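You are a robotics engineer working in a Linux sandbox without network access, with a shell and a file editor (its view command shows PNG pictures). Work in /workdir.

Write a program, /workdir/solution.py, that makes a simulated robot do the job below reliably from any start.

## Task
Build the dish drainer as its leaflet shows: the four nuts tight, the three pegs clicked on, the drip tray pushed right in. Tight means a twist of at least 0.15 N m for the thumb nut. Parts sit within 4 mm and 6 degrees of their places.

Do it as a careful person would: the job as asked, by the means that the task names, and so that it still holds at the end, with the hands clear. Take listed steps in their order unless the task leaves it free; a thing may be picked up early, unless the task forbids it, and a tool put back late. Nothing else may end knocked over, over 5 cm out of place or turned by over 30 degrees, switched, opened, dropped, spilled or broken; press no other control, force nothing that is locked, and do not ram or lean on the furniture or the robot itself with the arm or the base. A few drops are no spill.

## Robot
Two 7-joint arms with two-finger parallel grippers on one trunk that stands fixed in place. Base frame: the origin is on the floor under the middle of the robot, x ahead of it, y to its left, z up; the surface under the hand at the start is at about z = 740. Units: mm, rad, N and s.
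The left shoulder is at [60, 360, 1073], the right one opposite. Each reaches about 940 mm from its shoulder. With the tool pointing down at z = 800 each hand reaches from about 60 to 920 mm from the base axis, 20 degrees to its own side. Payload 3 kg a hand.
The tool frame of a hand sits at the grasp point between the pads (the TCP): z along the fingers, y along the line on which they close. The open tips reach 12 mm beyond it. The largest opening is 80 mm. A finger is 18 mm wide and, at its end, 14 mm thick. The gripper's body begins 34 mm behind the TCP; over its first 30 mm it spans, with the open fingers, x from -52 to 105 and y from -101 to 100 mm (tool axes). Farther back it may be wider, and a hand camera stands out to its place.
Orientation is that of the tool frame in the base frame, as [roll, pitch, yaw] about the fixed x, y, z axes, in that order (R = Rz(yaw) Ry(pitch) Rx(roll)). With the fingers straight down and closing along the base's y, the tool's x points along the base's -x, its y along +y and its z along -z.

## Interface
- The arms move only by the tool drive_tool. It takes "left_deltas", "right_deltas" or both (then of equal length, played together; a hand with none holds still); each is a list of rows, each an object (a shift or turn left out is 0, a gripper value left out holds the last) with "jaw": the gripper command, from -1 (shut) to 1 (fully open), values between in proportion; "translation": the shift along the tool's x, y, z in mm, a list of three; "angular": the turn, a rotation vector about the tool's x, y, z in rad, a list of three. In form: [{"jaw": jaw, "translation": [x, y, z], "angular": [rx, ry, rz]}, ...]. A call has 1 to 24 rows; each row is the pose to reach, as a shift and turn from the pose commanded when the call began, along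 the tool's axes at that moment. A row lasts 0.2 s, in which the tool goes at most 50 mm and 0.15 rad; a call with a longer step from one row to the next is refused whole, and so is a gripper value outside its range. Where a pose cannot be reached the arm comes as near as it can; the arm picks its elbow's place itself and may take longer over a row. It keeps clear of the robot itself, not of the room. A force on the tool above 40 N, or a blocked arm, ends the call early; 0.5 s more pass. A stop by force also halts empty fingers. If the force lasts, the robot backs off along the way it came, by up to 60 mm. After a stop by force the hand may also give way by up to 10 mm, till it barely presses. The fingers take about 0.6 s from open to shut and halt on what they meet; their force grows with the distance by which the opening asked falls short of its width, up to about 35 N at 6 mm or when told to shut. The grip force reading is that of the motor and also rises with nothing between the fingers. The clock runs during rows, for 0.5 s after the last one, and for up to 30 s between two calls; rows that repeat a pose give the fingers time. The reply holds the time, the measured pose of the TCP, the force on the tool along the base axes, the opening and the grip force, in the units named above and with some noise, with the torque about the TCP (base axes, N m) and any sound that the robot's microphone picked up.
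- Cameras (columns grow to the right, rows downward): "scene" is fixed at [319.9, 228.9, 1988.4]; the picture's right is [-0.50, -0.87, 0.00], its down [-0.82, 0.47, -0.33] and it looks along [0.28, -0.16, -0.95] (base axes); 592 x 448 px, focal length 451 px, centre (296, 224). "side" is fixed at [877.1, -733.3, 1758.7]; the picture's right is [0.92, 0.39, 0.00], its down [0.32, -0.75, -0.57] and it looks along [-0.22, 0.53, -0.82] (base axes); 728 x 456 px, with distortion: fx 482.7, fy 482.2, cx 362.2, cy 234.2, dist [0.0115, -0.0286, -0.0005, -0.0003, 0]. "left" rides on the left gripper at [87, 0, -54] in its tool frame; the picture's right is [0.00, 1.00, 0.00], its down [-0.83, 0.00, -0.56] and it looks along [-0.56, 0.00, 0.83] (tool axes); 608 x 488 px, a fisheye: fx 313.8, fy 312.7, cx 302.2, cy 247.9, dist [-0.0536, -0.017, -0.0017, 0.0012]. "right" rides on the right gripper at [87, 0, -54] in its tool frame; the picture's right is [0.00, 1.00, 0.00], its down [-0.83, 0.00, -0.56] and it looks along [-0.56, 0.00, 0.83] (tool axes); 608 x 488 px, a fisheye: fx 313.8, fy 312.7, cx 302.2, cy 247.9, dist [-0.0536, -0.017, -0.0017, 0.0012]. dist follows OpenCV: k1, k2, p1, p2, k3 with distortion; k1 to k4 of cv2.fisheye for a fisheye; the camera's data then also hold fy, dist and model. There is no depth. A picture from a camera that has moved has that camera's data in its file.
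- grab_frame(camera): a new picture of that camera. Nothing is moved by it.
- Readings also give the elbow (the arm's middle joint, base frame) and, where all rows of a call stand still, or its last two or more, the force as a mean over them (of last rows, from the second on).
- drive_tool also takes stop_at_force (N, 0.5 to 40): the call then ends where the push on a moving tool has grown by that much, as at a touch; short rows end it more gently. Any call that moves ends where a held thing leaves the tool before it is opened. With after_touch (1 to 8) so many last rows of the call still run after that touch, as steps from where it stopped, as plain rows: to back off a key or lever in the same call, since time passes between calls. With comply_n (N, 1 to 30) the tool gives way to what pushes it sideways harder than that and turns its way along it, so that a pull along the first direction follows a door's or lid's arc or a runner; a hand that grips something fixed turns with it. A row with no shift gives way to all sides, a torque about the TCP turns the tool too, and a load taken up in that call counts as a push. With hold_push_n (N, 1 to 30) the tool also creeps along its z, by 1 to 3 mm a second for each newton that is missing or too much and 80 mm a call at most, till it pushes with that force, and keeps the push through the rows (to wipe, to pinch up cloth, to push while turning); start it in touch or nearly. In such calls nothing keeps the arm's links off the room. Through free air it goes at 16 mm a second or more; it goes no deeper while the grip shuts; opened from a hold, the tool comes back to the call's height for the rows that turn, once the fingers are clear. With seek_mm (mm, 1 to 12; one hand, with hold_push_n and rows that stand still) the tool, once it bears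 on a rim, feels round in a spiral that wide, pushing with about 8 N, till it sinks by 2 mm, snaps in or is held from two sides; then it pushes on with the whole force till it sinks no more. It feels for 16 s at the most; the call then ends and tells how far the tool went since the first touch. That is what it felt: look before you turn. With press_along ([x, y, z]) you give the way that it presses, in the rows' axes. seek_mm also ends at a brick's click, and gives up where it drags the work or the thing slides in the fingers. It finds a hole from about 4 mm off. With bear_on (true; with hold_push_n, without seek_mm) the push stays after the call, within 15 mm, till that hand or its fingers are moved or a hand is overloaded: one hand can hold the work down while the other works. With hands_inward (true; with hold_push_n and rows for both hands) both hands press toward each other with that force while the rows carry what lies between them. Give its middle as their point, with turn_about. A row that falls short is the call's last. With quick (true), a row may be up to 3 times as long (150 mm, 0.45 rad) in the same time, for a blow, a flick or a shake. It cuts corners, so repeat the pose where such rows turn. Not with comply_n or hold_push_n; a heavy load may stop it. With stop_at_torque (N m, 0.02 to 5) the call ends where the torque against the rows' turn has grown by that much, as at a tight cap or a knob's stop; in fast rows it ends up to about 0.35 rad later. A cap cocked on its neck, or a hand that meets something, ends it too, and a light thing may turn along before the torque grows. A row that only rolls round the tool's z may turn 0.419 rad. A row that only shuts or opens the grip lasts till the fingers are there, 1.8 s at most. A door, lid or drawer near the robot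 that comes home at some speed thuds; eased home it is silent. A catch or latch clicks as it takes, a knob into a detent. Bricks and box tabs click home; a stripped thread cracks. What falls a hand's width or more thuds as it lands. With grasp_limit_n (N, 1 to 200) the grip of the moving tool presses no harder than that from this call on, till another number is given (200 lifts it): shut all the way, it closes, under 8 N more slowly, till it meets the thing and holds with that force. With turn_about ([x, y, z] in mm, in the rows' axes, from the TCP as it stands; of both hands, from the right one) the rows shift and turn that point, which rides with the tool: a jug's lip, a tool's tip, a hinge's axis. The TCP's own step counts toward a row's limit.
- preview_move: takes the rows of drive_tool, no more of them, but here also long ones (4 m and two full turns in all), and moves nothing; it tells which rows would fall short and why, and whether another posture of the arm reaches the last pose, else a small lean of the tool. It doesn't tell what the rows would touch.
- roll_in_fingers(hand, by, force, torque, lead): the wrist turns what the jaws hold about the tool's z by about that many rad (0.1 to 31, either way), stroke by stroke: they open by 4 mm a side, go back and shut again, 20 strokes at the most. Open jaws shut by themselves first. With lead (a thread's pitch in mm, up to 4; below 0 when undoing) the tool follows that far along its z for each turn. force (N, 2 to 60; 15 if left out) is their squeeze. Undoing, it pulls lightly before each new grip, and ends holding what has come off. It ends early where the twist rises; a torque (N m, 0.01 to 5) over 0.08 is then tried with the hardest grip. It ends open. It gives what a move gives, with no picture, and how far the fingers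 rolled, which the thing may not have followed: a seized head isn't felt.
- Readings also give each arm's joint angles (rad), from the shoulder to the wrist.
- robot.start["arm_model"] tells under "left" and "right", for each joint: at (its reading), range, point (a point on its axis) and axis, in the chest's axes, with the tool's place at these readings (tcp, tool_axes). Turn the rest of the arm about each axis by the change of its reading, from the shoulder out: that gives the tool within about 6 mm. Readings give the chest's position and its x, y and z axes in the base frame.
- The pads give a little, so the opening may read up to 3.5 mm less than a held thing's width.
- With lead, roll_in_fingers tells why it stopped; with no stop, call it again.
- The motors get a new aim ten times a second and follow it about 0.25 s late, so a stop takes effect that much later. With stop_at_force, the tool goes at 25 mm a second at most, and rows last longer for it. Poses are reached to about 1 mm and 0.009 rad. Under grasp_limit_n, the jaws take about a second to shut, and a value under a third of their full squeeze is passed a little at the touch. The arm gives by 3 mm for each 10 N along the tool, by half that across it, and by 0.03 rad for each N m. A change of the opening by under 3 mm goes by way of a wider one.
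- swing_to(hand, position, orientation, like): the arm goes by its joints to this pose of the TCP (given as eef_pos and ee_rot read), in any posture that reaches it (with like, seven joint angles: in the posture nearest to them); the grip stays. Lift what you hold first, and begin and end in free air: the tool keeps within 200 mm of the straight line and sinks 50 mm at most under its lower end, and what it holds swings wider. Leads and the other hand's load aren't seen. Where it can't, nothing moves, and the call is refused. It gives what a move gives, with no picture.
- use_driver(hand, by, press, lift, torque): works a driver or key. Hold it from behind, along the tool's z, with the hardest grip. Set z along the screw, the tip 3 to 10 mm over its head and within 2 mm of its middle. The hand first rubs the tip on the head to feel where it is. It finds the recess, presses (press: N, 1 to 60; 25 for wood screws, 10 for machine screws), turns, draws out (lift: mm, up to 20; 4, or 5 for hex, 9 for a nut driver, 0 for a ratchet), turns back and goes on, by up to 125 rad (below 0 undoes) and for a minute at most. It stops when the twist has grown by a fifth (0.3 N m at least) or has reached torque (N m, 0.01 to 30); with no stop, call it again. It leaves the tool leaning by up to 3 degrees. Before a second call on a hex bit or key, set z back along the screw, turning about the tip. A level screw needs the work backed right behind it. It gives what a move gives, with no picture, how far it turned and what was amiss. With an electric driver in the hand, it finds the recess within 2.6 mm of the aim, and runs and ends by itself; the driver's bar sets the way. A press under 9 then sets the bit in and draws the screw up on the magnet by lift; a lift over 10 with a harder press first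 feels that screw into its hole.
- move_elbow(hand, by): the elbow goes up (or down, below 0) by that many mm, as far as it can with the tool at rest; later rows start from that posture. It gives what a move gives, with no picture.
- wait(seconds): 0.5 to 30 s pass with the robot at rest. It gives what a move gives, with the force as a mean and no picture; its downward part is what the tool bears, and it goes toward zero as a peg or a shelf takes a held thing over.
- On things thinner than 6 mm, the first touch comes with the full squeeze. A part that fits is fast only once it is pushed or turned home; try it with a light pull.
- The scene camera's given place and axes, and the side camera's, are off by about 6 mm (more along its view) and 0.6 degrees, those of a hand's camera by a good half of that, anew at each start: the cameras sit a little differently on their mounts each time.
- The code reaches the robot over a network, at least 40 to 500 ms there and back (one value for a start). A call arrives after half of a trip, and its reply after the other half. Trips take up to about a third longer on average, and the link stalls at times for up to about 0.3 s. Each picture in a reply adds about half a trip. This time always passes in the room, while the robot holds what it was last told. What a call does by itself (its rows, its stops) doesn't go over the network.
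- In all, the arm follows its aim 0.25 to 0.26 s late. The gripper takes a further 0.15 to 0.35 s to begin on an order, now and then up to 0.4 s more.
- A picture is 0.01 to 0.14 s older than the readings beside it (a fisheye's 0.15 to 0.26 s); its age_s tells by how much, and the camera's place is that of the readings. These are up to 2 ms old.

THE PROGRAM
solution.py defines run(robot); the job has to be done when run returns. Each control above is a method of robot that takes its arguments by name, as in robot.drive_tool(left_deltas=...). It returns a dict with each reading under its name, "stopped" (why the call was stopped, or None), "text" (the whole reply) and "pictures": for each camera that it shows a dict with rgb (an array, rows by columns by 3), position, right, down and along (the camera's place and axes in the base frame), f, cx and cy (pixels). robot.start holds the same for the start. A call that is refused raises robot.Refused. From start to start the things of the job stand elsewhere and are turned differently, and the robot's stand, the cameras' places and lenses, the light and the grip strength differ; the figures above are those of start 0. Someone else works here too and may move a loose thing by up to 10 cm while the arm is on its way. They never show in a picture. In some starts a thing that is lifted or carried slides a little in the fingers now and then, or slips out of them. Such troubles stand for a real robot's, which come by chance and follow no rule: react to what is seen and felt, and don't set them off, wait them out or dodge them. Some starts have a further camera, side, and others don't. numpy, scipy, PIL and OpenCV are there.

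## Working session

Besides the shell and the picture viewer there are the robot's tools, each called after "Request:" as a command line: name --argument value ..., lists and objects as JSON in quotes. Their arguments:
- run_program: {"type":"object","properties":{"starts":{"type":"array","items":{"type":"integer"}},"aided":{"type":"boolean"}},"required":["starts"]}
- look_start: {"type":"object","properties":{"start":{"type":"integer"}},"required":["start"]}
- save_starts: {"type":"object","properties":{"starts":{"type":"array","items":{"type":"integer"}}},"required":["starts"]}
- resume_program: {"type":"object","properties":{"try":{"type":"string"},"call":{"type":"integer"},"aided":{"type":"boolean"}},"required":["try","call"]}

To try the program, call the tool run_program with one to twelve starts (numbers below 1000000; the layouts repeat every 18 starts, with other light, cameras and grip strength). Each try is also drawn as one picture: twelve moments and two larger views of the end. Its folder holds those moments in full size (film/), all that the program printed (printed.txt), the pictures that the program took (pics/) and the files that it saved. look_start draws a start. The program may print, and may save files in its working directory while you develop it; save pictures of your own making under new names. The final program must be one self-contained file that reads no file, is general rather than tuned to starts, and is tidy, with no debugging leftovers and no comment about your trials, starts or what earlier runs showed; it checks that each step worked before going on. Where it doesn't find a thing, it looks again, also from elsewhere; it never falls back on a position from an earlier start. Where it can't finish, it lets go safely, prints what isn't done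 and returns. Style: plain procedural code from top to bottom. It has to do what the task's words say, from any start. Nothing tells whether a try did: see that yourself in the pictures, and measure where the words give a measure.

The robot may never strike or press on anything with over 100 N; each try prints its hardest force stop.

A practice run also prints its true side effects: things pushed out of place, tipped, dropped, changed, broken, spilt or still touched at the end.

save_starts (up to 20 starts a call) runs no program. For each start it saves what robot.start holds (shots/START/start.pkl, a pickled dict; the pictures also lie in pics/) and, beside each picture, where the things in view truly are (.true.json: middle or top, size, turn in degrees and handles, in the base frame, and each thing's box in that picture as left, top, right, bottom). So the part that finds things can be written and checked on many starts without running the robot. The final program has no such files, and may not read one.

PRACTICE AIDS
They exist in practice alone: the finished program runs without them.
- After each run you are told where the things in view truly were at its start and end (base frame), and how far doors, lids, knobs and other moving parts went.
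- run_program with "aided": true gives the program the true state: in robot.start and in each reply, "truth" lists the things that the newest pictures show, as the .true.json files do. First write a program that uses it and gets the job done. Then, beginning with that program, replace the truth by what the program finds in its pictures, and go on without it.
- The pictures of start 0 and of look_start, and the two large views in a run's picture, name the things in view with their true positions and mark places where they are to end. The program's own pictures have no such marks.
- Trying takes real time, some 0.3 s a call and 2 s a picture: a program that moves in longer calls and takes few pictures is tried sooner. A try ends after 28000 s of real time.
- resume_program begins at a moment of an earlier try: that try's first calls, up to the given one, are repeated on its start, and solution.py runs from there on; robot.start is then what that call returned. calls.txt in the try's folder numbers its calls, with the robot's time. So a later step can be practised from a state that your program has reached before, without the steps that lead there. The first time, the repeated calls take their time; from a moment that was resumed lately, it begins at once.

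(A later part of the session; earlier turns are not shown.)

Request:
run_program --starts '[1000,1001,1002,1003,1004,1005,1006,1007,1008,1009,1010,1011]' --aided false

```text
start 1000: the program ran to its end; ended at 1855 s after 800 calls; force stops 0; side effects: none; picture: runs/033_start1000/film.png
truly, at the start (base frame, mm): drainer frame middle [736.0, 56.0, 776.0], turned 2.0 degrees; drainer drip tray middle [415.0, 489.0, 760.0], turned -88.0 degrees; square post middle [639.0, -195.0, 831.0], turned -90.0 degrees; square post middle [639.0, -285.0, 831.0], turned -90.0 degrees; square post middle [719.0, -195.0, 831.0], turned -90.0 degrees; square post middle [719.0, -285.0, 831.0], turned -90.0 degrees; upper basket middle [656.0, 499.0, 774.0], turned -88.0 degrees; drainer cutlery cup middle [517.0, -305.0, 798.0], turned 10.0 degrees; thumb nut middle [415.0, -83.0, 749.0], turned -102.0 degrees; thumb nut middle [294.0, -202.0, 753.0], turned -91.0 degrees; thumb nut middle [389.0, -253.0, 757.0], turned 106.0 degrees; thumb nut middle [332.0, -385.0, 757.0], turned -86.0 degrees; glass peg middle [447.0, -78.0, 750.0], turned -81.0 degrees; glass peg middle [456.0, -205.0, 779.0], turned -134.0 degrees; glass peg middle [422.0, -336.0, 779.0], turned -66.0 degrees; parts board middle [539.0, -265.0, 759.0], turned -90.0 degrees
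truly, at the end (base frame, mm): drainer frame middle [570.0, 96.0, 776.0], turned -90.0 degrees; drainer drip tray middle [555.0, 124.0, 752.0], turned -90.0 degrees; square post middle [485.0, -16.0, 853.0], turned -92.0 degrees; square post middle [656.0, -16.0, 853.0], turned -1.0 degrees; square post middle [485.0, 264.0, 853.0], turned 179.0 degrees; square post middle [656.0, 264.0, 853.0], turned -92.0 degrees; upper basket middle [562.0, 124.0, 916.0], turned -90.0 degrees; drainer cutlery cup middle [570.0, -50.0, 807.0], turned -90.0 degrees; thumb nut middle [656.0, 264.0, 935.0], turned -153.0 degrees; thumb nut middle [485.0, -16.0, 935.0], turned 116.0 degrees; thumb nut middle [485.0, 265.0, 935.0], turned 156.0 degrees; thumb nut middle [656.0, -16.0, 935.0], turned 33.0 degrees; glass peg middle [465.0, 49.0, 956.0], turned 0.0 degrees; glass peg middle [466.0, 199.0, 956.0], turned -165.0 degrees; glass peg middle [465.0, 124.0, 956.0], turned -52.0 degrees
A nut is tight at 0.28 N m.
A nut is tight at 0.24 N m.
A nut is tight at 0.27 N m.
A nut is tight at 0.25 N m.
The dish drainer is built.

start 1001: the program ran to its end; ended at 2023 s after 830 calls; force stops 0; side effects: none; picture: runs/033_start1001/film.png
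truly, at the start (base frame, mm): drainer frame middle [685.0, -100.0, 776.0], turned -10.0 degrees; drainer drip tray middle [448.0, 346.0, 760.0], turned -94.0 degrees; square post middle [689.0, -345.0, 831.0], turned -90.0 degrees; square post middle [689.0, -435.0, 831.0], turned -90.0 degrees; square post middle [769.0, -345.0, 831.0], turned -90.0 degrees; square post middle [769.0, -435.0, 831.0], turned -90.0 degrees; upper basket middle [689.0, 330.0, 774.0], turned -94.0 degrees; drainer cutlery cup middle [795.0, -521.0, 798.0], turned 66.0 degrees; thumb nut middle [414.0, -199.0, 749.0], turned 144.0 degrees; thumb nut middle [337.0, -350.0, 749.0], turned -175.0 degrees; thumb nut middle [383.0, -443.0, 757.0], turned -169.0 degrees; thumb nut middle [391.0, -583.0, 749.0], turned -179.0 degrees; glass peg middle [416.0, -368.0, 779.0], turned -54.0 degrees; glass peg middle [510.0, -393.0, 779.0], turned 50.0 degrees; glass peg middle [416.0, -497.0, 779.0], turned 123.0 degrees; parts board middle [589.0, -415.0, 759.0], turned -90.0 degrees
truly, at the end (base frame, mm): drainer frame middle [569.0, -111.0, 776.0], turned -90.0 degrees; drainer drip tray middle [553.0, -84.0, 752.0], turned -90.0 degrees; square post middle [483.0, -223.0, 853.0], turned -1.0 degrees; square post middle [654.0, -224.0, 853.0], turned -2.0 degrees; square post middle [655.0, 57.0, 853.0], turned 90.0 degrees; square post middle [486.0, 58.0, 853.0], turned 179.0 degrees; upper basket middle [561.0, -83.0, 916.0], turned -90.0 degrees; drainer cutlery cup middle [568.0, -258.0, 807.0], turned -91.0 degrees; thumb nut middle [654.0, -224.0, 935.0], turned -69.0 degrees; thumb nut middle [655.0, 57.0, 935.0], turned 122.0 degrees; thumb nut middle [486.0, 58.0, 935.0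], turned -56.0 degrees; thumb nut middle [483.0, -224.0, 935.0], turned -59.0 degrees; glass peg middle [464.0, -7.0, 956.0], turned -83.0 degrees; glass peg middle [464.0, -82.0, 956.0], turned -11.0 degrees; glass peg middle [463.0, -157.0, 956.0], turned 107.0 degrees
A nut is tight at 0.25 N m.
A nut is tight at 0.29 N m.
A nut is tight at 0.25 N m.
A nut is tight at 0.24 N m.
The dish drainer is built.

start 1002: the program ran to its end; ended at 1798 s after 806 calls; force stops 0; side effects: none; picture: runs/033_start1002/film.png
truly, at the start (base frame, mm): drainer frame middle [502.0, -79.0, 776.0], turned -22.0 degrees; drainer drip tray middle [383.0, 348.0, 760.0], turned -92.0 degrees; square post middle [641.0, -340.0, 831.0], turned -90.0 degrees; square post middle [640.0, -430.0, 831.0], turned -90.0 degrees; square post middle [721.0, -340.0, 831.0], turned -90.0 degrees; square post middle [720.0, -430.0, 831.0], turned -90.0 degrees; upper basket middle [624.0, 340.0, 774.0], turned -92.0 degrees; drainer cutlery cup middle [523.0, -349.0, 798.0], turned 154.0 degrees; thumb nut middle [337.0, -292.0, 757.0], turned -147.0 degrees; thumb nut middle [322.0, -405.0, 757.0], turned -170.0 degrees; thumb nut middle [391.0, -450.0, 757.0], turned -177.0 degrees; thumb nut middle [448.0, -595.0, 749.0], turned -39.0 degrees; glass peg middle [425.0, -354.0, 779.0], turned -164.0 degrees; glass peg middle [445.0, -432.0, 779.0], turned 44.0 degrees; glass peg middle [507.0, -461.0, 779.0], turned -176.0 degrees; parts board middle [540.0, -409.0, 759.0], turned -90.0 degrees
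truly, at the end (base frame, mm): drainer frame middle [568.0, -69.0, 776.0], turned -90.0 degrees; drainer drip tray middle [553.0, -41.0, 752.0], turned -90.0 degrees; square post middle [652.0, -182.0, 853.0], turned -2.0 degrees; square post middle [483.0, -181.0, 853.0], turned -92.0 degrees; square post middle [654.0, 99.0, 853.0], turned 89.0 degrees; square post middle [483.0, 99.0, 853.0], turned 180.0 degrees; upper basket middle [560.0, -41.0, 916.0], turned -90.0 degrees; drainer cutlery cup middle [566.0, -215.0, 807.0], turned -90.0 degrees; thumb nut middle [654.0, 99.0, 935.0], turned 148.0 degrees; thumb nut middle [483.0, -181.0, 935.0], turned -157.0 degrees; thumb nut middle [482.0, 99.0, 935.0], turned -40.0 degrees; thumb nut middle [652.0, -182.0, 935.0], turned 165.0 degrees; glass peg middle [463.0, 34.0, 957.0], turned 136.0 degrees; glass peg middle [463.0, -116.0, 956.0], turned 59.0 degrees; glass peg middle [463.0, -41.0, 956.0], turned -145.0 degrees
A nut is tight at 0.24 N m.
A nut is tight at 0.26 N m.
A nut is tight at 0.25 N m.
A nut is tight at 0.24 N m.
The dish drainer is built.

start 1003: the program ran to its end; ended at 2254 s after 1060 calls; force stops 0; side effects: none; picture: runs/033_start1003/film.png
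truly, at the start (base frame, mm): drainer frame middle [616.0, 94.0, 776.0], turned 7.0 degrees; drainer drip tray middle [369.0, 443.0, 760.0], turned -91.0 degrees; square post middle [639.0, -195.0, 831.0], turned -90.0 degrees; square post middle [639.0, -285.0, 831.0], turned -90.0 degrees; square post middle [719.0, -195.0, 831.0], turned -90.0 degrees; square post middle [719.0, -285.0, 831.0], turned -90.0 degrees; upper basket middle [623.0, 538.0, 774.0], turned -78.0 degrees; drainer cutlery cup middle [715.0, -87.0, 790.0], turned 178.0 degrees; thumb nut middle [381.0, -193.0, 757.0], turned 147.0 degrees; thumb nut middle [330.0, -244.0, 757.0], turned -92.0 degrees; thumb nut middle [271.0, -261.0, 749.0], turned 114.0 degrees; thumb nut middle [326.0, -441.0, 749.0], turned 154.0 degrees; glass peg middle [468.0, -112.0, 771.0], turned 145.0 degrees; glass peg middle [412.0, -243.0, 779.0], turned -131.0 degrees; glass peg middle [419.0, -333.0, 779.0], turned -15.0 degrees; parts board middle [539.0, -265.0, 759.0], turned -90.0 degrees
truly, at the end (base frame, mm): drainer frame middle [545.0, 29.0, 776.0], turned -89.0 degrees; drainer drip tray middle [529.0, 55.0, 752.0], turned -89.0 degrees; square post middle [461.0, -84.0, 853.0], turned -1.0 degrees; square post middle [631.0, -82.0, 853.0], turned -1.0 degrees; square post middle [458.0, 196.0, 853.0], turned 178.0 degrees; square post middle [628.0, 198.0, 853.0], turned -91.0 degrees; upper basket middle [537.0, 56.0, 916.0], turned -90.0 degrees; drainer cutlery cup middle [546.0, -116.0, 807.0], turned 91.0 degrees; thumb nut middle [458.0, 196.0, 935.0], turned -139.0 degrees; thumb nut middle [631.0, -83.0, 935.0], turned -155.0 degrees; thumb nut middle [628.0, 198.0, 935.0], turned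 -33.0 degrees; thumb nut middle [461.0, -84.0, 935.0], turned 150.0 degrees; glass peg middle [439.0, 131.0, 957.0], turned 163.0 degrees; glass peg middle [441.0, -19.0, 956.0], turned -116.0 degrees; glass peg middle [440.0, 56.0, 956.0], turned 0.0 degrees
A nut is tight at 0.27 N m.
A nut is tight at 0.18 N m.
A nut is tight at 0.24 N m.
Setback: the nut does not get tight.
A nut is tight at 0.25 N m.
The dish drainer is built.

start 1004: the program ran to its end; ended at 1877 s after 792 calls; force stops 0; side effects: none; picture: runs/033_start1004/film.png
truly, at the start (base frame, mm): drainer frame middle [471.0, -109.0, 776.0], turned 3.0 degrees; drainer drip tray middle [365.0, 264.0, 760.0], turned -178.0 degrees; square post middle [639.0, -295.0, 831.0], turned -90.0 degrees; square post middle [639.0, -385.0, 831.0], turned -90.0 degrees; square post middle [719.0, -295.0, 831.0], turned -90.0 degrees; square post middle [719.0, -385.0, 831.0], turned -90.0 degrees; upper basket middle [636.0, 330.0, 774.0], turned -88.0 degrees; drainer cutlery cup middle [852.0, -295.0, 790.0], turned 139.0 degrees; thumb nut middle [335.0, -254.0, 757.0], turned -145.0 degrees; thumb nut middle [311.0, -321.0, 757.0], turned 53.0 degrees; thumb nut middle [318.0, -426.0, 757.0], turned -136.0 degrees; thumb nut middle [471.0, -551.0, 749.0], turned -65.0 degrees; glass peg middle [511.0, -270.0, 779.0], turned 60.0 degrees; glass peg middle [442.0, -314.0, 779.0], turned 29.0 degrees; glass peg middle [476.0, -403.0, 779.0], turned 56.0 degrees; parts board middle [539.0, -365.0, 759.0], turned -90.0 degrees
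truly, at the end (base frame, mm): drainer frame middle [568.0, -70.0, 776.0], turned -89.0 degrees; drainer drip tray middle [553.0, -43.0, 752.0], turned -89.0 degrees; square post middle [655.0, -182.0, 853.0], turned 0.0 degrees; square post middle [484.0, -183.0, 853.0], turned -2.0 degrees; square post middle [481.0, 97.0, 853.0], turned -1.0 degrees; square post middle [652.0, 99.0, 853.0], turned 89.0 degrees; upper basket middle [560.0, -43.0, 916.0], turned -90.0 degrees; drainer cutlery cup middle [570.0, -214.0, 807.0], turned 90.0 degrees; thumb nut middle [652.0, 99.0, 935.0], turned 139.0 degrees; thumb nut middle [484.0, -183.0, 935.0], turned 62.0 degrees; thumb nut middle [655.0, -182.0, 935.0], turned -20.0 degrees; thumb nut middle [481.0, 98.0, 935.0], turned -134.0 degrees; glass peg middle [464.0, -43.0, 956.0], turned 60.0 degrees; glass peg middle [463.0, 32.0, 956.0], turned -61.0 degrees; glass peg middle [464.0, -118.0, 956.0], turned 86.0 degrees
A nut is tight at 0.27 N m.
A nut is tight at 0.24 N m.
A nut is tight at 0.23 N m.
Setback: the nut slipped out of the fingers.
A nut is tight at 0.31 N m.
The dish drainer is built.

start 1005: the program ran to its end; ended at 2288 s after 888 calls; force stops 0; side effects: none; picture: runs/033_start1005/film.png
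truly, at the start (base frame, mm): drainer frame middle [589.0, 89.0, 776.0], turned 163.0 degrees; drainer drip tray middle [484.0, 439.0, 760.0], turned -92.0 degrees; square post middle [739.0, -245.0, 831.0], turned -90.0 degrees; square post middle [739.0, -335.0, 831.0], turned -90.0 degrees; square post middle [819.0, -245.0, 831.0], turned -90.0 degrees; square post middle [819.0, -335.0, 831.0], turned -90.0 degrees; upper basket middle [724.0, 432.0, 774.0], turned -92.0 degrees; drainer cutlery cup middle [893.0, -305.0, 795.0], turned -88.0 degrees; thumb nut middle [449.0, -189.0, 757.0], turned 134.0 degrees; thumb nut middle [389.0, -297.0, 749.0], turned -64.0 degrees; thumb nut middle [424.0, -353.0, 757.0], turned 46.0 degrees; thumb nut middle [472.0, -411.0, 757.0], turned 116.0 degrees; glass peg middle [594.0, -238.0, 779.0], turned -5.0 degrees; glass peg middle [543.0, -265.0, 779.0], turned 167.0 degrees; glass peg middle [572.0, -369.0, 779.0], turned -94.0 degrees; parts board middle [639.0, -315.0, 759.0], turned -90.0 degrees
truly, at the end (base frame, mm): drainer frame middle [569.0, 11.0, 776.0], turned -90.0 degrees; drainer drip tray middle [554.0, 40.0, 752.0], turned -90.0 degrees; square post middle [485.0, -101.0, 853.0], turned 0.0 degrees; square post middle [655.0, -100.0, 853.0], turned -91.0 degrees; square post middle [654.0, 179.0, 853.0], turned -91.0 degrees; square post middle [484.0, 180.0, 853.0], turned 178.0 degrees; upper basket middle [561.0, 40.0, 916.0], turned -90.0 degrees; drainer cutlery cup middle [570.0, -133.0, 807.0], turned -90.0 degrees; thumb nut middle [484.0, 180.0, 935.0], turned -45.0 degrees; thumb nut middle [485.0, -101.0, 935.0], turned 143.0 degrees; thumb nut middle [655.0, -100.0, 935.0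], turned -97.0 degrees; thumb nut middle [654.0, 179.0, 935.0], turned 43.0 degrees; glass peg middle [464.0, 115.0, 956.0], turned -125.0 degrees; glass peg middle [464.0, -35.0, 956.0], turned 151.0 degrees; glass peg middle [464.0, 40.0, 956.0], turned -69.0 degrees
A nut is tight at 0.24 N m.
A nut is tight at 0.29 N m.
A nut is tight at 0.25 N m.
Setback: the nut does not go into its place.
A nut is tight at 0.25 N m.
The dish drainer is built.

start 1006: the program ran to its end; ended at 1897 s after 834 calls; force stops 0; side effects: none; picture: runs/033_start1006/film.png
truly, at the start (base frame, mm): drainer frame middle [665.0, -70.0, 776.0], turned -170.0 degrees; drainer drip tray middle [432.0, 234.0, 760.0], turned -103.0 degrees; square post middle [689.0, -345.0, 831.0], turned -90.0 degrees; square post middle [689.0, -435.0, 831.0], turned -90.0 degrees; square post middle [769.0, -345.0, 831.0], turned -90.0 degrees; square post middle [769.0, -435.0, 831.0], turned -90.0 degrees; upper basket middle [711.0, 330.0, 774.0], turned -89.0 degrees; drainer cutlery cup middle [423.0, -633.0, 790.0], turned 79.0 degrees; thumb nut middle [367.0, -231.0, 749.0], turned 150.0 degrees; thumb nut middle [405.0, -345.0, 757.0], turned -175.0 degrees; thumb nut middle [409.0, -445.0, 757.0], turned -90.0 degrees; thumb nut middle [340.0, -473.0, 749.0], turned 8.0 degrees; glass peg middle [426.0, -182.0, 771.0], turned -159.0 degrees; glass peg middle [515.0, -328.0, 779.0], turned -36.0 degrees; glass peg middle [474.0, -450.0, 779.0], turned 96.0 degrees; parts board middle [589.0, -415.0, 759.0], turned -90.0 degrees
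truly, at the end (base frame, mm): drainer frame middle [603.0, -98.0, 776.0], turned -81.0 degrees; drainer drip tray middle [584.0, -72.0, 752.0], turned -81.0 degrees; square post middle [537.0, -221.0, 853.0], turned 9.0 degrees; square post middle [705.0, -194.0, 853.0], turned -83.0 degrees; square post middle [659.0, 82.0, 853.0], turned 97.0 degrees; square post middle [492.0, 54.0, 853.0], turned -171.0 degrees; upper basket middle [591.0, -71.0, 916.0], turned -81.0 degrees; drainer cutlery cup middle [628.0, -242.0, 807.0], turned 99.0 degrees; thumb nut middle [705.0, -195.0, 935.0], turned 6.0 degrees; thumb nut middle [537.0, -221.0, 935.0], turned 61.0 degrees; thumb nut middle [492.0, 54.0, 935.0], turned 77.0 degrees; thumb nut middle [659.0, 82.0, 935.0], turned -63.0 degrees; glass peg middle [495.0, -87.0, 956.0], turned 29.0 degrees; glass peg middle [508.0, -160.0, 956.0], turned -71.0 degrees; glass peg middle [483.0, -12.0, 956.0], turned 76.0 degrees
A nut is tight at 0.23 N m.
A nut is tight at 0.24 N m.
A nut is tight at 0.18 N m.
A nut is tight at 0.23 N m.
The dish drainer is built.

start 1007: the program ran to its end; ended at 1800 s after 785 calls; force stops 0; side effects: none; picture: runs/033_start1007/film.png
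truly, at the start (base frame, mm): drainer frame middle [629.0, -8.0, 776.0], turned 11.0 degrees; drainer drip tray middle [441.0, 365.0, 760.0], turned -90.0 degrees; square post middle [689.0, -245.0, 831.0], turned -90.0 degrees; square post middle [689.0, -335.0, 831.0], turned -90.0 degrees; square post middle [769.0, -245.0, 831.0], turned -90.0 degrees; square post middle [769.0, -335.0, 831.0], turned -90.0 degrees; upper basket middle [702.0, 404.0, 774.0], turned -93.0 degrees; drainer cutlery cup middle [935.0, -300.0, 790.0], turned 24.0 degrees; thumb nut middle [430.0, -248.0, 757.0], turned 168.0 degrees; thumb nut middle [323.0, -261.0, 749.0], turned -83.0 degrees; thumb nut middle [339.0, -333.0, 749.0], turned 32.0 degrees; thumb nut middle [397.0, -426.0, 757.0], turned -57.0 degrees; glass peg middle [483.0, -214.0, 779.0], turned -177.0 degrees; glass peg middle [455.0, -325.0, 779.0], turned -149.0 degrees; glass peg middle [525.0, -385.0, 779.0], turned -36.0 degrees; parts board middle [589.0, -315.0, 759.0], turned -90.0 degrees
truly, at the end (base frame, mm): drainer frame middle [575.0, 2.0, 776.0], turned -81.0 degrees; drainer drip tray middle [555.0, 27.0, 752.0], turned -81.0 degrees; square post middle [677.0, -95.0, 853.0], turned 8.0 degrees; square post middle [509.0, -122.0, 853.0], turned -83.0 degrees; square post middle [464.0, 154.0, 853.0], turned 9.0 degrees; square post middle [631.0, 182.0, 854.0], turned -82.0 degrees; upper basket middle [562.0, 28.0, 916.0], turned -80.0 degrees; drainer cutlery cup middle [599.0, -140.0, 807.0], turned 100.0 degrees; thumb nut middle [677.0, -96.0, 935.0], turned -134.0 degrees; thumb nut middle [630.0, 182.0, 935.0], turned -135.0 degrees; thumb nut middle [464.0, 154.0, 935.0], turned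 -99.0 degrees; thumb nut middle [509.0, -122.0, 935.0], turned 152.0 degrees; glass peg middle [454.0, 86.0, 956.0], turned 117.0 degrees; glass peg middle [479.0, -62.0, 956.0], turned 55.0 degrees; glass peg middle [466.0, 12.0, 956.0], turned 3.0 degrees
Setback: the fingers met something on their way to the cup.
A nut is tight at 0.25 N m.
A nut is tight at 0.25 N m.
A nut is tight at 0.23 N m.
A nut is tight at 0.26 N m.
The dish drainer is built.

start 1008: the program ran to its end; ended at 1856 s after 889 calls; force stops 0; side effects: none; picture: runs/033_start1008/film.png
truly, at the start (base frame, mm): drainer frame middle [677.0, 50.0, 776.0], turned 3.0 degrees; drainer drip tray middle [568.0, 375.0, 760.0], turned -111.0 degrees; square post middle [839.0, -295.0, 831.0], turned -90.0 degrees; square post middle [839.0, -385.0, 831.0], turned -90.0 degrees; square post middle [919.0, -295.0, 831.0], turned -90.0 degrees; square post middle [919.0, -385.0, 831.0], turned -90.0 degrees; upper basket middle [859.0, 391.0, 774.0], turned -92.0 degrees; drainer cutlery cup middle [637.0, -522.0, 794.0], turned -84.0 degrees; thumb nut middle [612.0, -152.0, 749.0], turned 13.0 degrees; thumb nut middle [489.0, -345.0, 749.0], turned -39.0 degrees; thumb nut middle [559.0, -395.0, 757.0], turned -90.0 degrees; thumb nut middle [550.0, -566.0, 749.0], turned 132.0 degrees; glass peg middle [596.0, -247.0, 779.0], turned -118.0 degrees; glass peg middle [610.0, -368.0, 779.0], turned 28.0 degrees; glass peg middle [639.0, -430.0, 779.0], turned -90.0 degrees
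truly, at the end (base frame, mm): drainer frame middle [703.0, -43.0, 776.0], turned -81.0 degrees; drainer drip tray middle [683.0, -19.0, 752.0], turned -81.0 degrees; square post middle [636.0, -167.0, 853.0], turned -173.0 degrees; square post middle [804.0, -141.0, 853.0], turned -84.0 degrees; square post middle [761.0, 136.0, 853.0], turned -83.0 degrees; square post middle [593.0, 110.0, 853.0], turned 9.0 degrees; upper basket middle [690.0, -16.0, 916.0], turned -81.0 degrees; drainer cutlery cup middle [726.0, -186.0, 807.0], turned 100.0 degrees; thumb nut middle [593.0, 109.0, 935.0], turned -39.0 degrees; thumb nut middle [636.0, -167.0, 935.0], turned -9.0 degrees; thumb nut middle [761.0, 135.0, 935.0], turned -51.0 degrees; thumb nut middle [804.0, -141.0, 935.0], turned -9.0 degrees; glass peg middle [583.0, 43.0, 956.0], turned 175.0 degrees; glass peg middle [606.0, -105.0, 956.0], turned 6.0 degrees; glass peg middle [595.0, -31.0, 956.0], turned -111.0 degrees
Setback: the tray does not go in between the runners.
A nut is tight at 0.29 N m.
A nut is tight at 0.26 N m.
A nut is tight at 0.24 N m.
A nut is tight at 0.23 N m.
The dish drainer is built.

start 1009: the program ran to its end; ended at 1742 s after 758 calls; force stops 0; side effects: none; picture: runs/033_start1009/film.png
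truly, at the start (base frame, mm): drainer frame middle [579.0, -2.0, 776.0], turned -13.0 degrees; drainer drip tray middle [450.0, 382.0, 760.0], turned -175.0 degrees; square post middle [689.0, -245.0, 831.0], turned -90.0 degrees; square post middle [689.0, -335.0, 831.0], turned -90.0 degrees; square post middle [769.0, -245.0, 831.0], turned -90.0 degrees; square post middle [769.0, -335.0, 831.0], turned -90.0 degrees; upper basket middle [699.0, 413.0, 774.0], turned -89.0 degrees; drainer cutlery cup middle [615.0, -283.0, 798.0], turned 130.0 degrees; thumb nut middle [399.0, -262.0, 757.0], turned 88.0 degrees; thumb nut middle [331.0, -300.0, 749.0], turned 85.0 degrees; thumb nut middle [441.0, -389.0, 757.0], turned -65.0 degrees; thumb nut middle [532.0, -519.0, 749.0], turned 27.0 degrees; glass peg middle [506.0, -245.0, 779.0], turned 178.0 degrees; glass peg middle [516.0, -304.0, 779.0], turned 77.0 degrees; glass peg middle [497.0, -363.0, 779.0], turned 5.0 degrees; parts board middle [589.0, -315.0, 759.0], turned -90.0 degrees
truly, at the end (base frame, mm): drainer frame middle [575.0, -16.0, 776.0], turned -81.0 degrees; drainer drip tray middle [555.0, 10.0, 752.0], turned -81.0 degrees; square post middle [507.0, -139.0, 853.0], turned -84.0 degrees; square post middle [675.0, -114.0, 853.0], turned 6.0 degrees; square post middle [466.0, 138.0, 853.0], turned 6.0 degrees; square post middle [634.0, 163.0, 853.0], turned -83.0 degrees; upper basket middle [564.0, 10.0, 916.0], turned -81.0 degrees; drainer cutlery cup middle [597.0, -160.0, 807.0], turned 99.0 degrees; thumb nut middle [507.0, -139.0, 935.0], turned -21.0 degrees; thumb nut middle [634.0, 163.0, 935.0], turned 31.0 degrees; thumb nut middle [675.0, -114.0, 935.0], turned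 -122.0 degrees; thumb nut middle [466.0, 138.0, 935.0], turned -66.0 degrees; glass peg middle [457.0, 70.0, 956.0], turned 96.0 degrees; glass peg middle [468.0, -4.0, 956.0], turned 101.0 degrees; glass peg middle [479.0, -78.0, 956.0], turned 14.0 degrees
Setback: the basket is no longer where it was seen.
A nut is tight at 0.23 N m.
A nut is tight at 0.23 N m.
A nut is tight at 0.28 N m.
A nut is tight at 0.26 N m.
The dish drainer is built.

start 1010: the program ran to its end; ended at 1848 s after 765 calls; force stops 0; side effects: none; picture: runs/033_start1010/film.png
truly, at the start (base frame, mm): drainer frame middle [686.0, -27.0, 776.0], turned 18.0 degrees; drainer drip tray middle [613.0, 280.0, 760.0], turned 4.0 degrees; square post middle [839.0, -295.0, 831.0], turned -90.0 degrees; square post middle [839.0, -385.0, 831.0], turned -90.0 degrees; square post middle [919.0, -295.0, 831.0], turned -90.0 degrees; square post middle [919.0, -385.0, 831.0], turned -90.0 degrees; upper basket middle [858.0, 381.0, 774.0], turned -87.0 degrees; drainer cutlery cup middle [937.0, -462.0, 798.0], turned 73.0 degrees; thumb nut middle [607.0, -213.0, 749.0], turned -100.0 degrees; thumb nut middle [486.0, -351.0, 749.0], turned -83.0 degrees; thumb nut middle [568.0, -376.0, 757.0], turned -104.0 degrees; thumb nut middle [528.0, -447.0, 757.0], turned 28.0 degrees; glass peg middle [688.0, -271.0, 779.0], turned -52.0 degrees; glass peg middle [658.0, -342.0, 779.0], turned -132.0 degrees; glass peg middle [688.0, -436.0, 779.0], turned 171.0 degrees
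truly, at the end (base frame, mm): drainer frame middle [669.0, -70.0, 776.0], turned -90.0 degrees; drainer drip tray middle [654.0, -41.0, 752.0], turned -90.0 degrees; square post middle [584.0, -181.0, 853.0], turned -92.0 degrees; square post middle [754.0, -182.0, 853.0], turned 178.0 degrees; square post middle [754.0, 98.0, 853.0], turned -92.0 degrees; square post middle [584.0, 98.0, 853.0], turned -2.0 degrees; upper basket middle [661.0, -41.0, 916.0], turned -90.0 degrees; drainer cutlery cup middle [669.0, -214.0, 807.0], turned 90.0 degrees; thumb nut middle [754.0, 98.0, 935.0], turned -167.0 degrees; thumb nut middle [584.0, 98.0, 935.0], turned 121.0 degrees; thumb nut middle [754.0, -182.0, 935.0], turned -48.0 degrees; thumb nut middle [585.0, -181.0, 935.0], turned 172.0 degrees; glass peg middle [564.0, 34.0, 957.0], turned -52.0 degrees; glass peg middle [564.0, -116.0, 957.0], turned -162.0 degrees; glass peg middle [564.0, -41.0, 956.0], turned 140.0 degrees
A nut is tight at 0.24 N m.
A nut is tight at 0.25 N m.
A nut is tight at 0.24 N m.
A nut is tight at 0.23 N m.
The dish drainer is built.

start 1011: the program ran to its end; ended at 2233 s after 954 calls; force stops 0; side effects: none; picture: runs/033_start1011/film.png
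truly, at the start (base frame, mm): drainer frame middle [578.0, -35.0, 776.0], turned 26.0 degrees; drainer drip tray middle [454.0, 377.0, 760.0], turned -85.0 degrees; square post middle [689.0, -295.0, 831.0], turned -90.0 degrees; square post middle [689.0, -385.0, 831.0], turned -90.0 degrees; square post middle [769.0, -295.0, 831.0], turned -90.0 degrees; square post middle [769.0, -385.0, 831.0], turned -90.0 degrees; upper basket middle [694.0, 397.0, 774.0], turned -85.0 degrees; drainer cutlery cup middle [669.0, -464.0, 798.0], turned -3.0 degrees; thumb nut middle [377.0, -276.0, 757.0], turned 175.0 degrees; thumb nut middle [389.0, -329.0, 757.0], turned -32.0 degrees; thumb nut middle [317.0, -305.0, 749.0], turned -75.0 degrees; thumb nut middle [393.0, -398.0, 757.0], turned 98.0 degrees; glass peg middle [504.0, -253.0, 779.0], turned -75.0 degrees; glass peg middle [489.0, -360.0, 779.0], turned -90.0 degrees; glass peg middle [513.0, -422.0, 779.0], turned -117.0 degrees; parts board middle [589.0, -365.0, 759.0], turned -90.0 degrees
truly, at the end (base frame, mm): drainer frame middle [599.0, -43.0, 776.0], turned -81.0 degrees; drainer drip tray middle [580.0, -19.0, 752.0], turned -81.0 degrees; square post middle [701.0, -140.0, 853.0], turned -80.0 degrees; square post middle [552.0, -265.0, 754.0], turned -54.0 degrees; square post middle [533.0, -167.0, 853.0], turned -81.0 degrees; square post middle [488.0, 110.0, 854.0], turned -81.0 degrees; upper basket middle [694.0, 397.0, 774.0], turned -85.0 degrees; drainer cutlery cup middle [622.0, -186.0, 807.0], turned -82.0 degrees; thumb nut middle [377.0, -276.0, 757.0], turned 175.0 degrees; thumb nut middle [389.0, -329.0, 757.0], turned -32.0 degrees; thumb nut middle [317.0, -305.0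, 749.0], turned -75.0 degrees; thumb nut middle [393.0, -398.0, 757.0], turned 98.0 degrees; glass peg middle [642.0, -456.0, 779.0], turned 95.0 degrees; glass peg middle [475.0, -316.0, 779.0], turned 90.0 degrees; glass peg middle [513.0, -422.0, 779.0], turned -117.0 degrees
Setback: the cup slipped out of the fingers.
Setback: the post slipped out of the fingers.
Setback: the post is out of reach.
Setback: the post is out of reach.
Setback: the post is out of reach.
Setback: the post is out of reach.
Setback: the post is out of reach.
Setback: the post is out of reach.
Giving up: the same step has gone wrong again and again.
Not done: 1 x post, 1 x basket, 4 x nut, 3 x peg.
```

```bash
cd /workdir; sed -n '/== fit_part cup/,$p' runs/033_start1011/dev.log | cut -c1-330 | head -90
```

```text
 379.3 #150  == fit_part cup
 410.1 #160  located cup [ 668.4 -463.3  748.2] y-2.6 t[ 0.2 -0.6] 0.95 
 429.0 #166  closed right cup cost 2.5 pitch 0 w 56.3 path 0
 433.2 #168  regard [0.2 0.4 0.2] r[-0.3  0.3  0.5] 0.72 
 437.2 #169  TEXT "time_s: 437.2\nleft_eef_pos: [430.4, 420.8, 1329.9]\nleft_ee_rot: [3.142, 0.0, 3.138]\nleft_wrist_force: [-0.1, 1.3, 0.2]\nleft_moment: [-0.06, 0.0, 0.0]\nleft_gripper_width: 79.8\nleft_finger_force: 0.0\nleft_joint angles: [0.152, -0.508, -0.208, 1.89, -0.103, 1.749, -0.051]\nleft_elbow: [-22.0, 390.4, 1390.0
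 437.2 #169  PRINT Setback: the cup slipped out of the fingers.
 437.2 #169  RECOVER
 439.2 #170  FIND AGAIN cup
 456.8 #179  found cup ['[ 714.6 -458.6  748.3] y15.6 t[ 0.2 -0.6]']
 466.1 #183  located cup [ 715.1 -459.4  748. ] y15.8 t[-0.   0.2] 0.80 
 488.5 #191  closed right cup cost 2.2 pitch 0 w 56.3 path 0
 492.6 #193  regard [0.3 0.1 0.2] r[-0.6  0.2  0.8] 0.73 
 503.1 #198  regard [0.3 0.2 0.2] r[0.2 0.  0.3] 0.89 
 503.1 #198  drainer [-0.7 -0.3  0. ] y-0.0 t[0. 0.] 1
 505.0 #200  regard [0.2 0.  0.1] r[ 0.1 -0.1  0.2] 0.90 
 505.0 #200  drainer [0. 0. 0.] y-0.0 t[0. 0.] 1
 514.3 #203  lowered [ 0.3 -1.2  0.3] y-0.3 t[ 0.2 -0.1] [-1.3 -0.2  0.1] True
 528.2 #211  drainer [0.  0.1 0. ] y-0.0 t[0. 0.] 2
 528.2 #211  on seat cup [ 0.8 -1.5  0.2] y0.8 t[0. 0.] 
 528.2 #211  == fit_part post
 539.6 #217  located post [ 689.1 -295.1  747.9] y0.4 t[-0.2  0.1] 0.88 
 553.1 #223  closed right post cost 1.1 pitch 0 w 11.7 path 1
 556.9 #225  regard [-0.1 -0.2  8.3] r[-0.  -0.2  0. ] 0.91 
 561.6 #228  regard [0.3 0.  8.1] r[-0.   1.8 -0.1] 0.92 
 561.6 #228  drainer [ 0.  -0.3  0. ] y0.0 t[0. 0.] 1
 564.4 #230  regard [-0.  -0.  -0.1] r[ 0.1  0.  -0. ] 0.88 
 564.4 #230  drainer [ 0.1 -0.1  0. ] y0.0 t[0. 0.] 1
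 566.7 #231  lowered [ 0.1 -0.  55.4] y0.1 t[0.1 0.5] [-0.4  0.9  0.8] True
 566.7 #232  regard [ 0.  -0.  11.1] r[ 0.1 -1.6 -0.1] 0.93 
 570.3 #235  regard [ 0.  -0.1  0.1] r[-0.1 -0.  -0. ] 0.87 
 570.3 #235  drainer [-0.1 -0.   0. ] y0.0 t[0. 0.] 1
 577.3 #237  lowered [-1.  -0.   2.5] y0.0 t[0.1 0. ] [ 0.4 -0.5  0.7] True
 589.5 #244  drainer [0.3 0.1 0. ] y-0.0 t[0. 0.] 2
 589.5 #244  on seat post [ 0.  -0.  -0.2] y-178.9 t[0. 0.] 
 589.5 #244  == fit_part post
 599.5 #249  located post [ 688.6 -384.6  747.9] y0.4 t[ 0. -0.] 0.89 
 610.5 #254  closed right post cost 0.1 pitch 0 w 11.5 path 2
 614.4 #256  regard [ 0.1 -0.   0. ] r[-0.   0.5 -0.1] 0.99 
 618.1 #257  TEXT "time_s: 618.1\nleft_eef_pos: [431.0, 419.3, 1329.8]\nleft_ee_rot: [3.142, 0.0, 3.138]\nleft_wrist_force: [0.2, 0.1, -0.3]\nleft_moment: [0.01, 0.05, -0.01]\nleft_gripper_width: 79.8\nleft_finger_force: 0.0\nleft_joint angles: [0.15, -0.508, -0.206, 1.89, -0.101, 1.749, -0.052]\nleft_elbow: [-15.8, 391.4, 1388.
 618.1 #257  PRINT Setback: the post slipped out of the fingers.
 618.1 #257  RECOVER
 618.1 #257  FIND AGAIN post
 678.8 #274  found post ['[ 625.9 -302.6  753.8] y153.7 t[-63.3  26.7]']
 695.2 #278  located post [ 626.5 -301.8  752.4] y154.8 t[-63.4  26.6] 0.90 
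 708.0 #282  located post [ 768.8 -294.6  747.9] y0.4 t[0.1 0. ] 0.96 
 723.6 #289  closed right post cost 0.7 pitch 0 w 11.7 path 2
 727.4 #291  regard [ 0.1 -0.   0.3] r[ 0.1 -0.1 -0. ] 0.98 
 731.4 #293  regard [ 0.  -0.   0.1] r[-0.1  0.  -0. ] 0.97 
 731.4 #293  drainer [-0.3  0.3 -0. ] y-0.1 t[0. 0.] 1
 743.7 #299  lowered [ 0.3 -1.3 -0.4] y0.0 t[-0.1 -0.1] [-0.3 -0.2  0.7] True
 756.1 #307  drainer [ 0.1 -0.4  0. ] y0.1 t[0. 0.] 2
 756.1 #307  on seat post [ 0.4 -0.1  0.3] y179.9 t[0. 0.] 
 756.1 #307  == fit_part post
 767.4 #311  located post [ 626.1 -302.2  752.8] y154.1 t[-63.5  26.5] 0.84 
 778.6 #315  located post [ 769.  -384.3  747.9] y0.4 t[0.1 0. ] 0.90 
 787.7 #319  closed right post cost 0.2 pitch 0 w 11.5 path 1
 791.5 #321  regard [-0. -0.  0.] r[ 0.  -0.1  0. ] 1.00 
 801.0 #326  regard [ 0.1 -0.1  0.2] r[-0.   0.  -0.1] 0.93 
 801.0 #326  drainer [0.1 0.1 0. ] y-0.0 t[0. 0.] 1
 813.8 #332  lowered [0.5 0.  0.1] y-0.1 t[-0.3  0. ] [-0.4 -0.4  0. ] True
 826.0 #339  drainer [-0.4 -0.1  0. ] y0.0 t[0. 0.] 2
 826.0 #339  on seat post [ 0.1 -0.5  0.1] y91.4 t[0. 0.] 
 826.0 #339  == fit_part post
 839.0 #344  located post [ 625.8 -302.1  753.7] y154.3 t[-63.4  26.6] 0.90 
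 839.0 #344  set aside post
 850.9 #348    located post [ 626.2 -302.3  753. ] y155.1 t[-63.6  26.4] 0.84 
 850.9 #348  set aside peg
 861.1 #352    located peg [ 499.1 -260.4  747.9] y0.0 t[0. 0.] 0.95 
 872.9 #358    closed right peg cost 0.0 pitch 0 w 12.5 path 0
 875.8 #360    regard [ 0.1 -0.1  0.2] r[-0.6  0.1  0. ] 1.00 
 890.7 #368    lowered [ 0.  -0.2 -0.1] y0.0 t[-0.2 -0.1] [ 0.2  0.1 -1.2] True
 903.7 #375  located post [ 625.9 -302.1  753.5] y154.2 t[-63.4  26.6] 0.89 
 903.7 #375  set aside post
 916.3 #379    located post [ 626.3 -301.9  752.4] y154.1 t[-63.6  26.4] 0.93 
 916.3 #379  set aside peg
 929.7 #384    located peg [ 579.2 -368.7  747.9] y0.0 t[0. 0.] 0.99 
 945.8 #392    closed right peg cost 0.0 pitch 0 w 12.4 path 0
 948.7 #394    regard [ 0.1 -0.   0.1] r[0.3 0.  0. ] 1.00 
 962.7 #401    lowered [ 0.9 -0.6 -0.2] y-0.1 t[0.2 0.2] [-0.3 -1.1 -0.4] True
 976.8 #408  located post [ 625.8 -302.3  753.7] y154.2 t[-63.4  26.6] 0.85 
 976.8 #408  set aside post
 992.5 #413    located post [ 626.  -302.1  752.8] y154.6 t[-63.6  26.4] 0.91 
 992.5 #413  set aside peg
1006.5 #418    located peg [ 579.  -369.2  747.9] y0.0 t[0. 0.] 0.99 
1028.5 #428    closed right peg cost 0.4 pitch 15 w 12.5 path 0
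1031.4 #430    regard [ 0.  -0.   0.1] r[ 0. -0.  0.] 1.00 
1045.5 #437    lowered [-0.5 -1.   0.2] y-0.0 t[ 0.2 -0.2] [ 0.3 -0.2 -0.3] True
1049.4 #439  PRINT Setback: the post is out of reach.
1049.4 #439  RECOVER
1062.1 #446  located post [ 625.9 -302.4  753.8] y154.2 t[-63.3  26.7] 0.90 
```

View /workdir/runs/033_start1011/film.png

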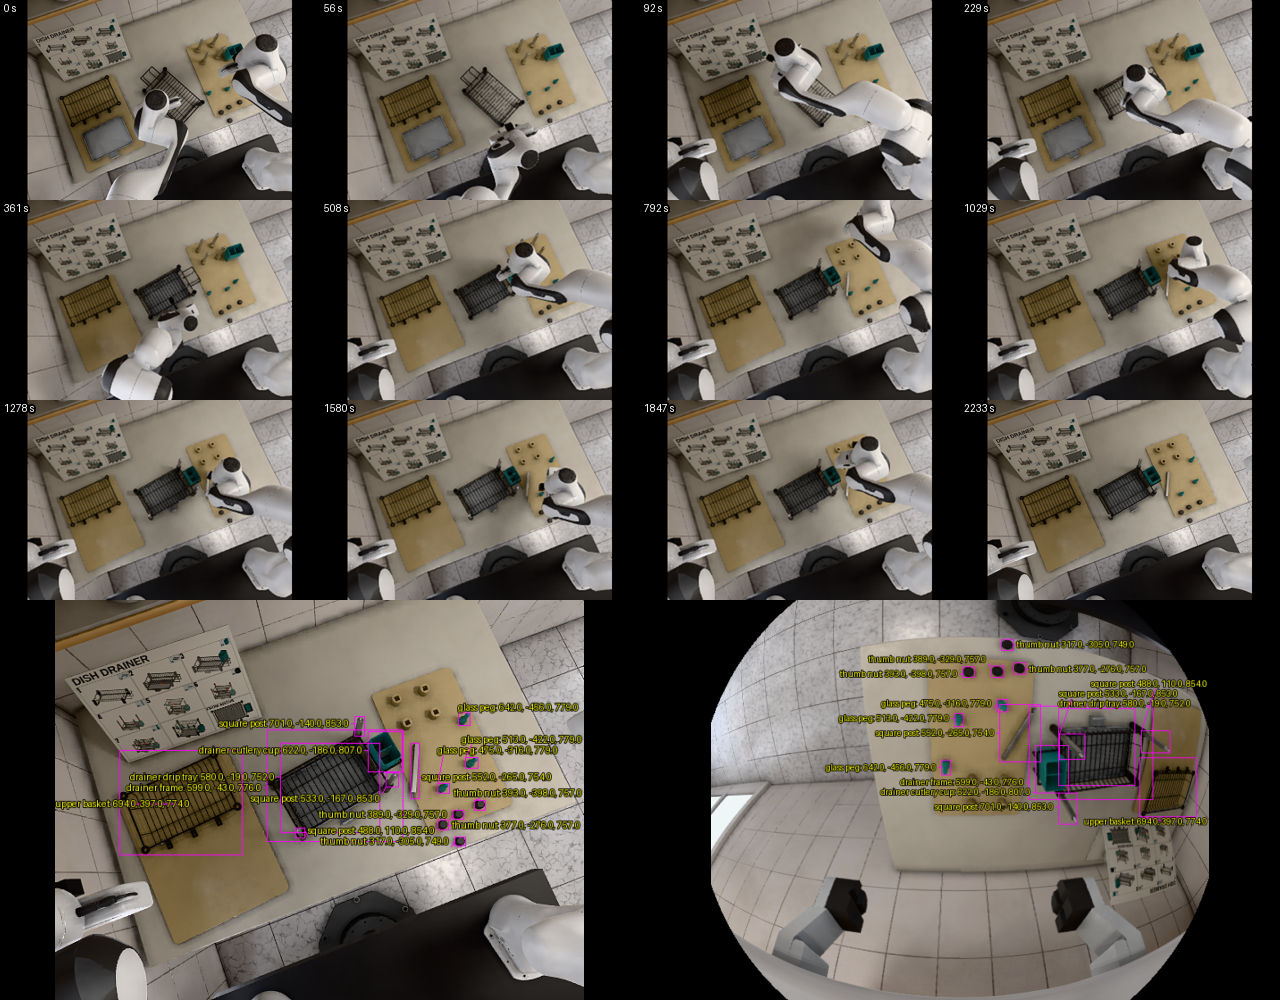

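```bash
cd /workdir; for f in $(grep -l "slipped out" runs/0[23]*/dev.log); do d=$(dirname $f); for n in $(grep "PRINT.*slipped out" $f | sed 's/.*#\([0-9]*\).*/\1/'); do echo $d $(grep "#$n  PRINT" $f | cut -c1-80); grep "#$n  TEXT" $f | grep -o "right_eef_pos: [^]]*\]\|left_eef_pos: [^]]*\]" | tr '\n' ' '; echo; awk -v n=$n '{split($2,a,"#"); if (a[2]>=n-3 && a[2]<=n) print}' $d/calls.log | cut -c1-150; done; done 2>&1 | tail -50
```

```text
 236.9 #96 drive grip<close_on<take<place_frame drive_tool r 3 [0. 0. 0.] {'grasp_limit_n': 200}  [668.3  15.  792.1] F [-0.79  1.2   0.02] M [0.34, 0
runs/027_start34 303.3 #125 PRINT Setback: the frame slipped out of the fingers.

 296.4 #122 drive move<settle<close_on<take<place_frame drive_tool r 3 [0.6 0.2 0.7] {}  [ 694.7 -117.7  792.1] F [-0.2  -0.16 -0.24] M [0.0, -0.02, -
 297.7 #123 drive move<settle<close_on<take<place_frame drive_tool r 3 [-0.2  0.4 -0. ] {}  [ 695.  -116.8  792.1] F [0.22 0.2  0.18] M [0.02, 0.0, -0
 299.4 #124 drive grip<close_on<take<place_frame drive_tool r 3 [-0. -0.  0.] {'grasp_limit_n': 200}  [ 695.  -117.7  792. ] F [ 0.03 -1.61 -0.01] M [
runs/027_start34 361.8 #151 PRINT Setback: the frame slipped out of the fingers.

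 355.0 #148 drive move<close_on<take<place_frame drive_tool r 9 [ 0. -0. 50.] {'stop_at_force': 8}  [ 700.9 -144.4  793.2] F [-0.2  0.   0.6] M [-0.03
 356.3 #149 drive move<settle<close_on<take<place_frame drive_tool r 3 [ 0.3 -0.3  0.2] {}  [ 700.8 -144.5  793.3] F [0.18 0.02 0.04] M [0.02, -0.02, 
 358.0 #150 drive grip<close_on<take<place_frame drive_tool r 3 [ 0. -0. -0.] {'grasp_limit_n': 200}  [ 700.8 -145.7  792.3] F [-0.03 -1.78  0.  ] M [
runs/027_start34 419.7 #177 PRINT Setback: the frame slipped out of the fingers.

 412.9 #174 drive move<close_on<take<place_frame drive_tool r 9 [ 0.  0. 50.] {'stop_at_force': 8}  [675.3  -7.9 792.6] F [ 0.1  0.4 -0.5] M [-0.04, -
 414.2 #175 drive move<settle<close_on<take<place_frame drive_tool r 3 [ 0.4 -0.4  0.2] {}  [675.1  -8.9 792.9] F [-0.16 -0.26 -0.13] M [-0.03, 0.03, 
 416.0 #176 drive grip<close_on<take<place_frame drive_tool r 3 [ 0. -0.  0.] {'grasp_limit_n': 200}  [674.6  -7.9 792.6] F [-0.51  1.59  0.09] M [0.3
runs/027_start34 497.9 #209 PRINT Setback: the frame slipped out of the fingers.

 490.9 #206 drive move<settle<close_on<take<place_frame drive_tool l 3 [-0.3  0.2  0.3] {}  [669.4  20.  791.7] F [-0.12 -0.06 -0.15] M [0.04, -0.01, 
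 492.2 #207 drive move<settle<close_on<take<place_frame drive_tool l 3 [ 0.1 -0.5 -0.7] {}  [669.5  21.2 792.9] F [0.14 0.15 0.19] M [0.03, 0.01, 0.0]
 494.0 #208 drive grip<close_on<take<place_frame drive_tool l 3 [-0.  0.  0.] {'grasp_limit_n': 200}  [669.5  21.6 792.7] F [ 0.05  0.46 -0.32] M [0.3
runs/027_start34 567.7 #241 PRINT Setback: the frame slipped out of the fingers. 567.7 #241 PRINT Not done: basket, tray, cup, post, post, post, post, peg, peg

 560.7 #238 drive move<settle<close_on<take<place_frame drive_tool l 3 [-0.2 -0.2 -0.2] {}  [663.5  49.8 791.9] F [ 0.38 -0.21 -0.14] M [-0.01, -0.01,
 562.1 #239 drive move<settle<close_on<take<place_frame drive_tool l 3 [-0.2 -0.3 -0.2] {}  [662.3  50.1 792. ] F [-0.11 -0.06  0.01] M [-0.02, -0.01,
 563.8 #240 drive grip<close_on<take<place_frame drive_tool l 3 [0. 0. 0.] {'grasp_limit_n': 200}  [662.3  50.5 791.8] F [0.31 1.08 0.09] M [0.39, -0.
runs/028_start24 655.1 #281 PRINT Setback: the post slipped out of the fingers.

 649.6 #278 drive move<take<fetch<mount drive_tool r 10 [  0.    0.2 -67. ] {'stop_at_force': 20}  [ 769.2 -244.2  955.9] F [-0.2 -0.4 -0.8] M [0.02, 
 652.9 #280 drive travel<hover<mount<<module> drive_tool r 10 [-249.8  136.   -74.5] {}  [ 653.6   16.  1030.7] F [ 0.6 -0.1  0.2] M [0.06, 0.07, 0.02
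runs/029_start39 252.8 #96 PRINT Setback: the tray slipped out of the fingers.
left_eef_pos: [448.8, 437.6, 903.0] right_eef_pos: [431.1, -422.1, 1329.3] 
 247.0 #93 drive grip<close_on<take<start_tray<fit_tray drive_tool l 3 [ 0. -0.  0.] {'grasp_limit_n': 200}  [430.3 493.9 765.2] F [ 0.11 -0.26  0.13]
 249.8 #94 drive move<take<start_tray<fit_tray drive_tool l 8 [ -0.3  -0.2 -45. ] {'stop_at_force': 20}  [430.2 494.  810.3] F [ 0.2 -0.3 -1.9] M [0.1
runs/029_start51 1703.5 #659 PRINT Setback: the post slipped out of the fingers. 1703.5 #659 PRINT Setback: there is no free way for the right hand. 1703.5 #659 PRINT Setback: there is no free way for the right hand. 1703.5 #659 PRINT Not done: basket, post, post, peg, peg, peg, nut, nut, nut, n
left_eef_pos: [428.8, 419.8, 1330.9] right_eef_pos: [672.4, 51.4, 1031.7] 
1695.6 #656 drive grip<close_on<take<fetch<fetch<mount drive_tool r 3 [0. 0. 0.] {'grasp_limit_n': 200}  [ 685.6 -237.1  887.4] F [-0.52  0.04 -0.04] 
1699.5 #657 drive move<take<fetch<fetch<mount drive_tool r 10 [  7.8  -0.2 -66.5] {'stop_at_force': 20}  [ 685.7 -237.6  954.3] F [-0.2 -0.1 -6.9] M [
runs/033_start1004 1460.1 #614 PRINT Setback: the nut slipped out of the fingers.
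left_eef_pos: [428.6, 420.8, 1328.2] right_eef_pos: [470.1, -550.9, 798.5] 
1455.2 #612 drive move<close_on<take<fetch<mount<next_mounted<fit_nut drive_tool r 9 [ 0.  0. 50.] {'stop_at_force': 8}  [ 470.4 -550.7  754.4] F [-0.
1456.8 #613 drive grip<close_on<take<fetch<mount<next_mounted<fit_nut drive_tool r 3 [0. 0. 0.] {'grasp_limit_n': 200}  [ 470.4 -550.7  754.4] F [-0.0
runs/033_start1011 437.2 #169 PRINT Setback: the cup slipped out of the fingers.
left_eef_pos: [430.4, 420.8, 1329.9] right_eef_pos: [541.2, -381.3, 988.4] 
 429.0 #166 drive grip<close_on<take<fetch<mount<next_mounted<fit_part drive_tool r 3 [-0.  0.  0.] {'grasp_limit_n': 200}  [ 668.6 -464.1  836.3] F [
 433.2 #167 drive move<take<fetch<mount<next_mounted<fit_part drive_tool r 11 [ -0.8   0.1 -77. ] {'stop_at_force': 6}  [ 668.6 -463.7  912.5] F [-0.2
runs/033_start1011 618.1 #257 PRINT Setback: the post slipped out of the fingers.
left_eef_pos: [431.0, 419.3, 1329.8] right_eef_pos: [617.0, -258.4, 1029.2] 
 610.5 #254 drive grip<close_on<take<fetch<mount<next_mounted<fit_part drive_tool r 3 [ 0.  0. -0.] {'grasp_limit_n': 200}  [ 689.  -384.9  888.5] F [
 614.4 #255 drive move<take<fetch<mount<next_mounted<fit_part drive_tool r 10 [  0.5   0.1 -67. ] {'stop_at_force': 5}  [ 688.5 -385.2  954.6] F [-0.2
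```

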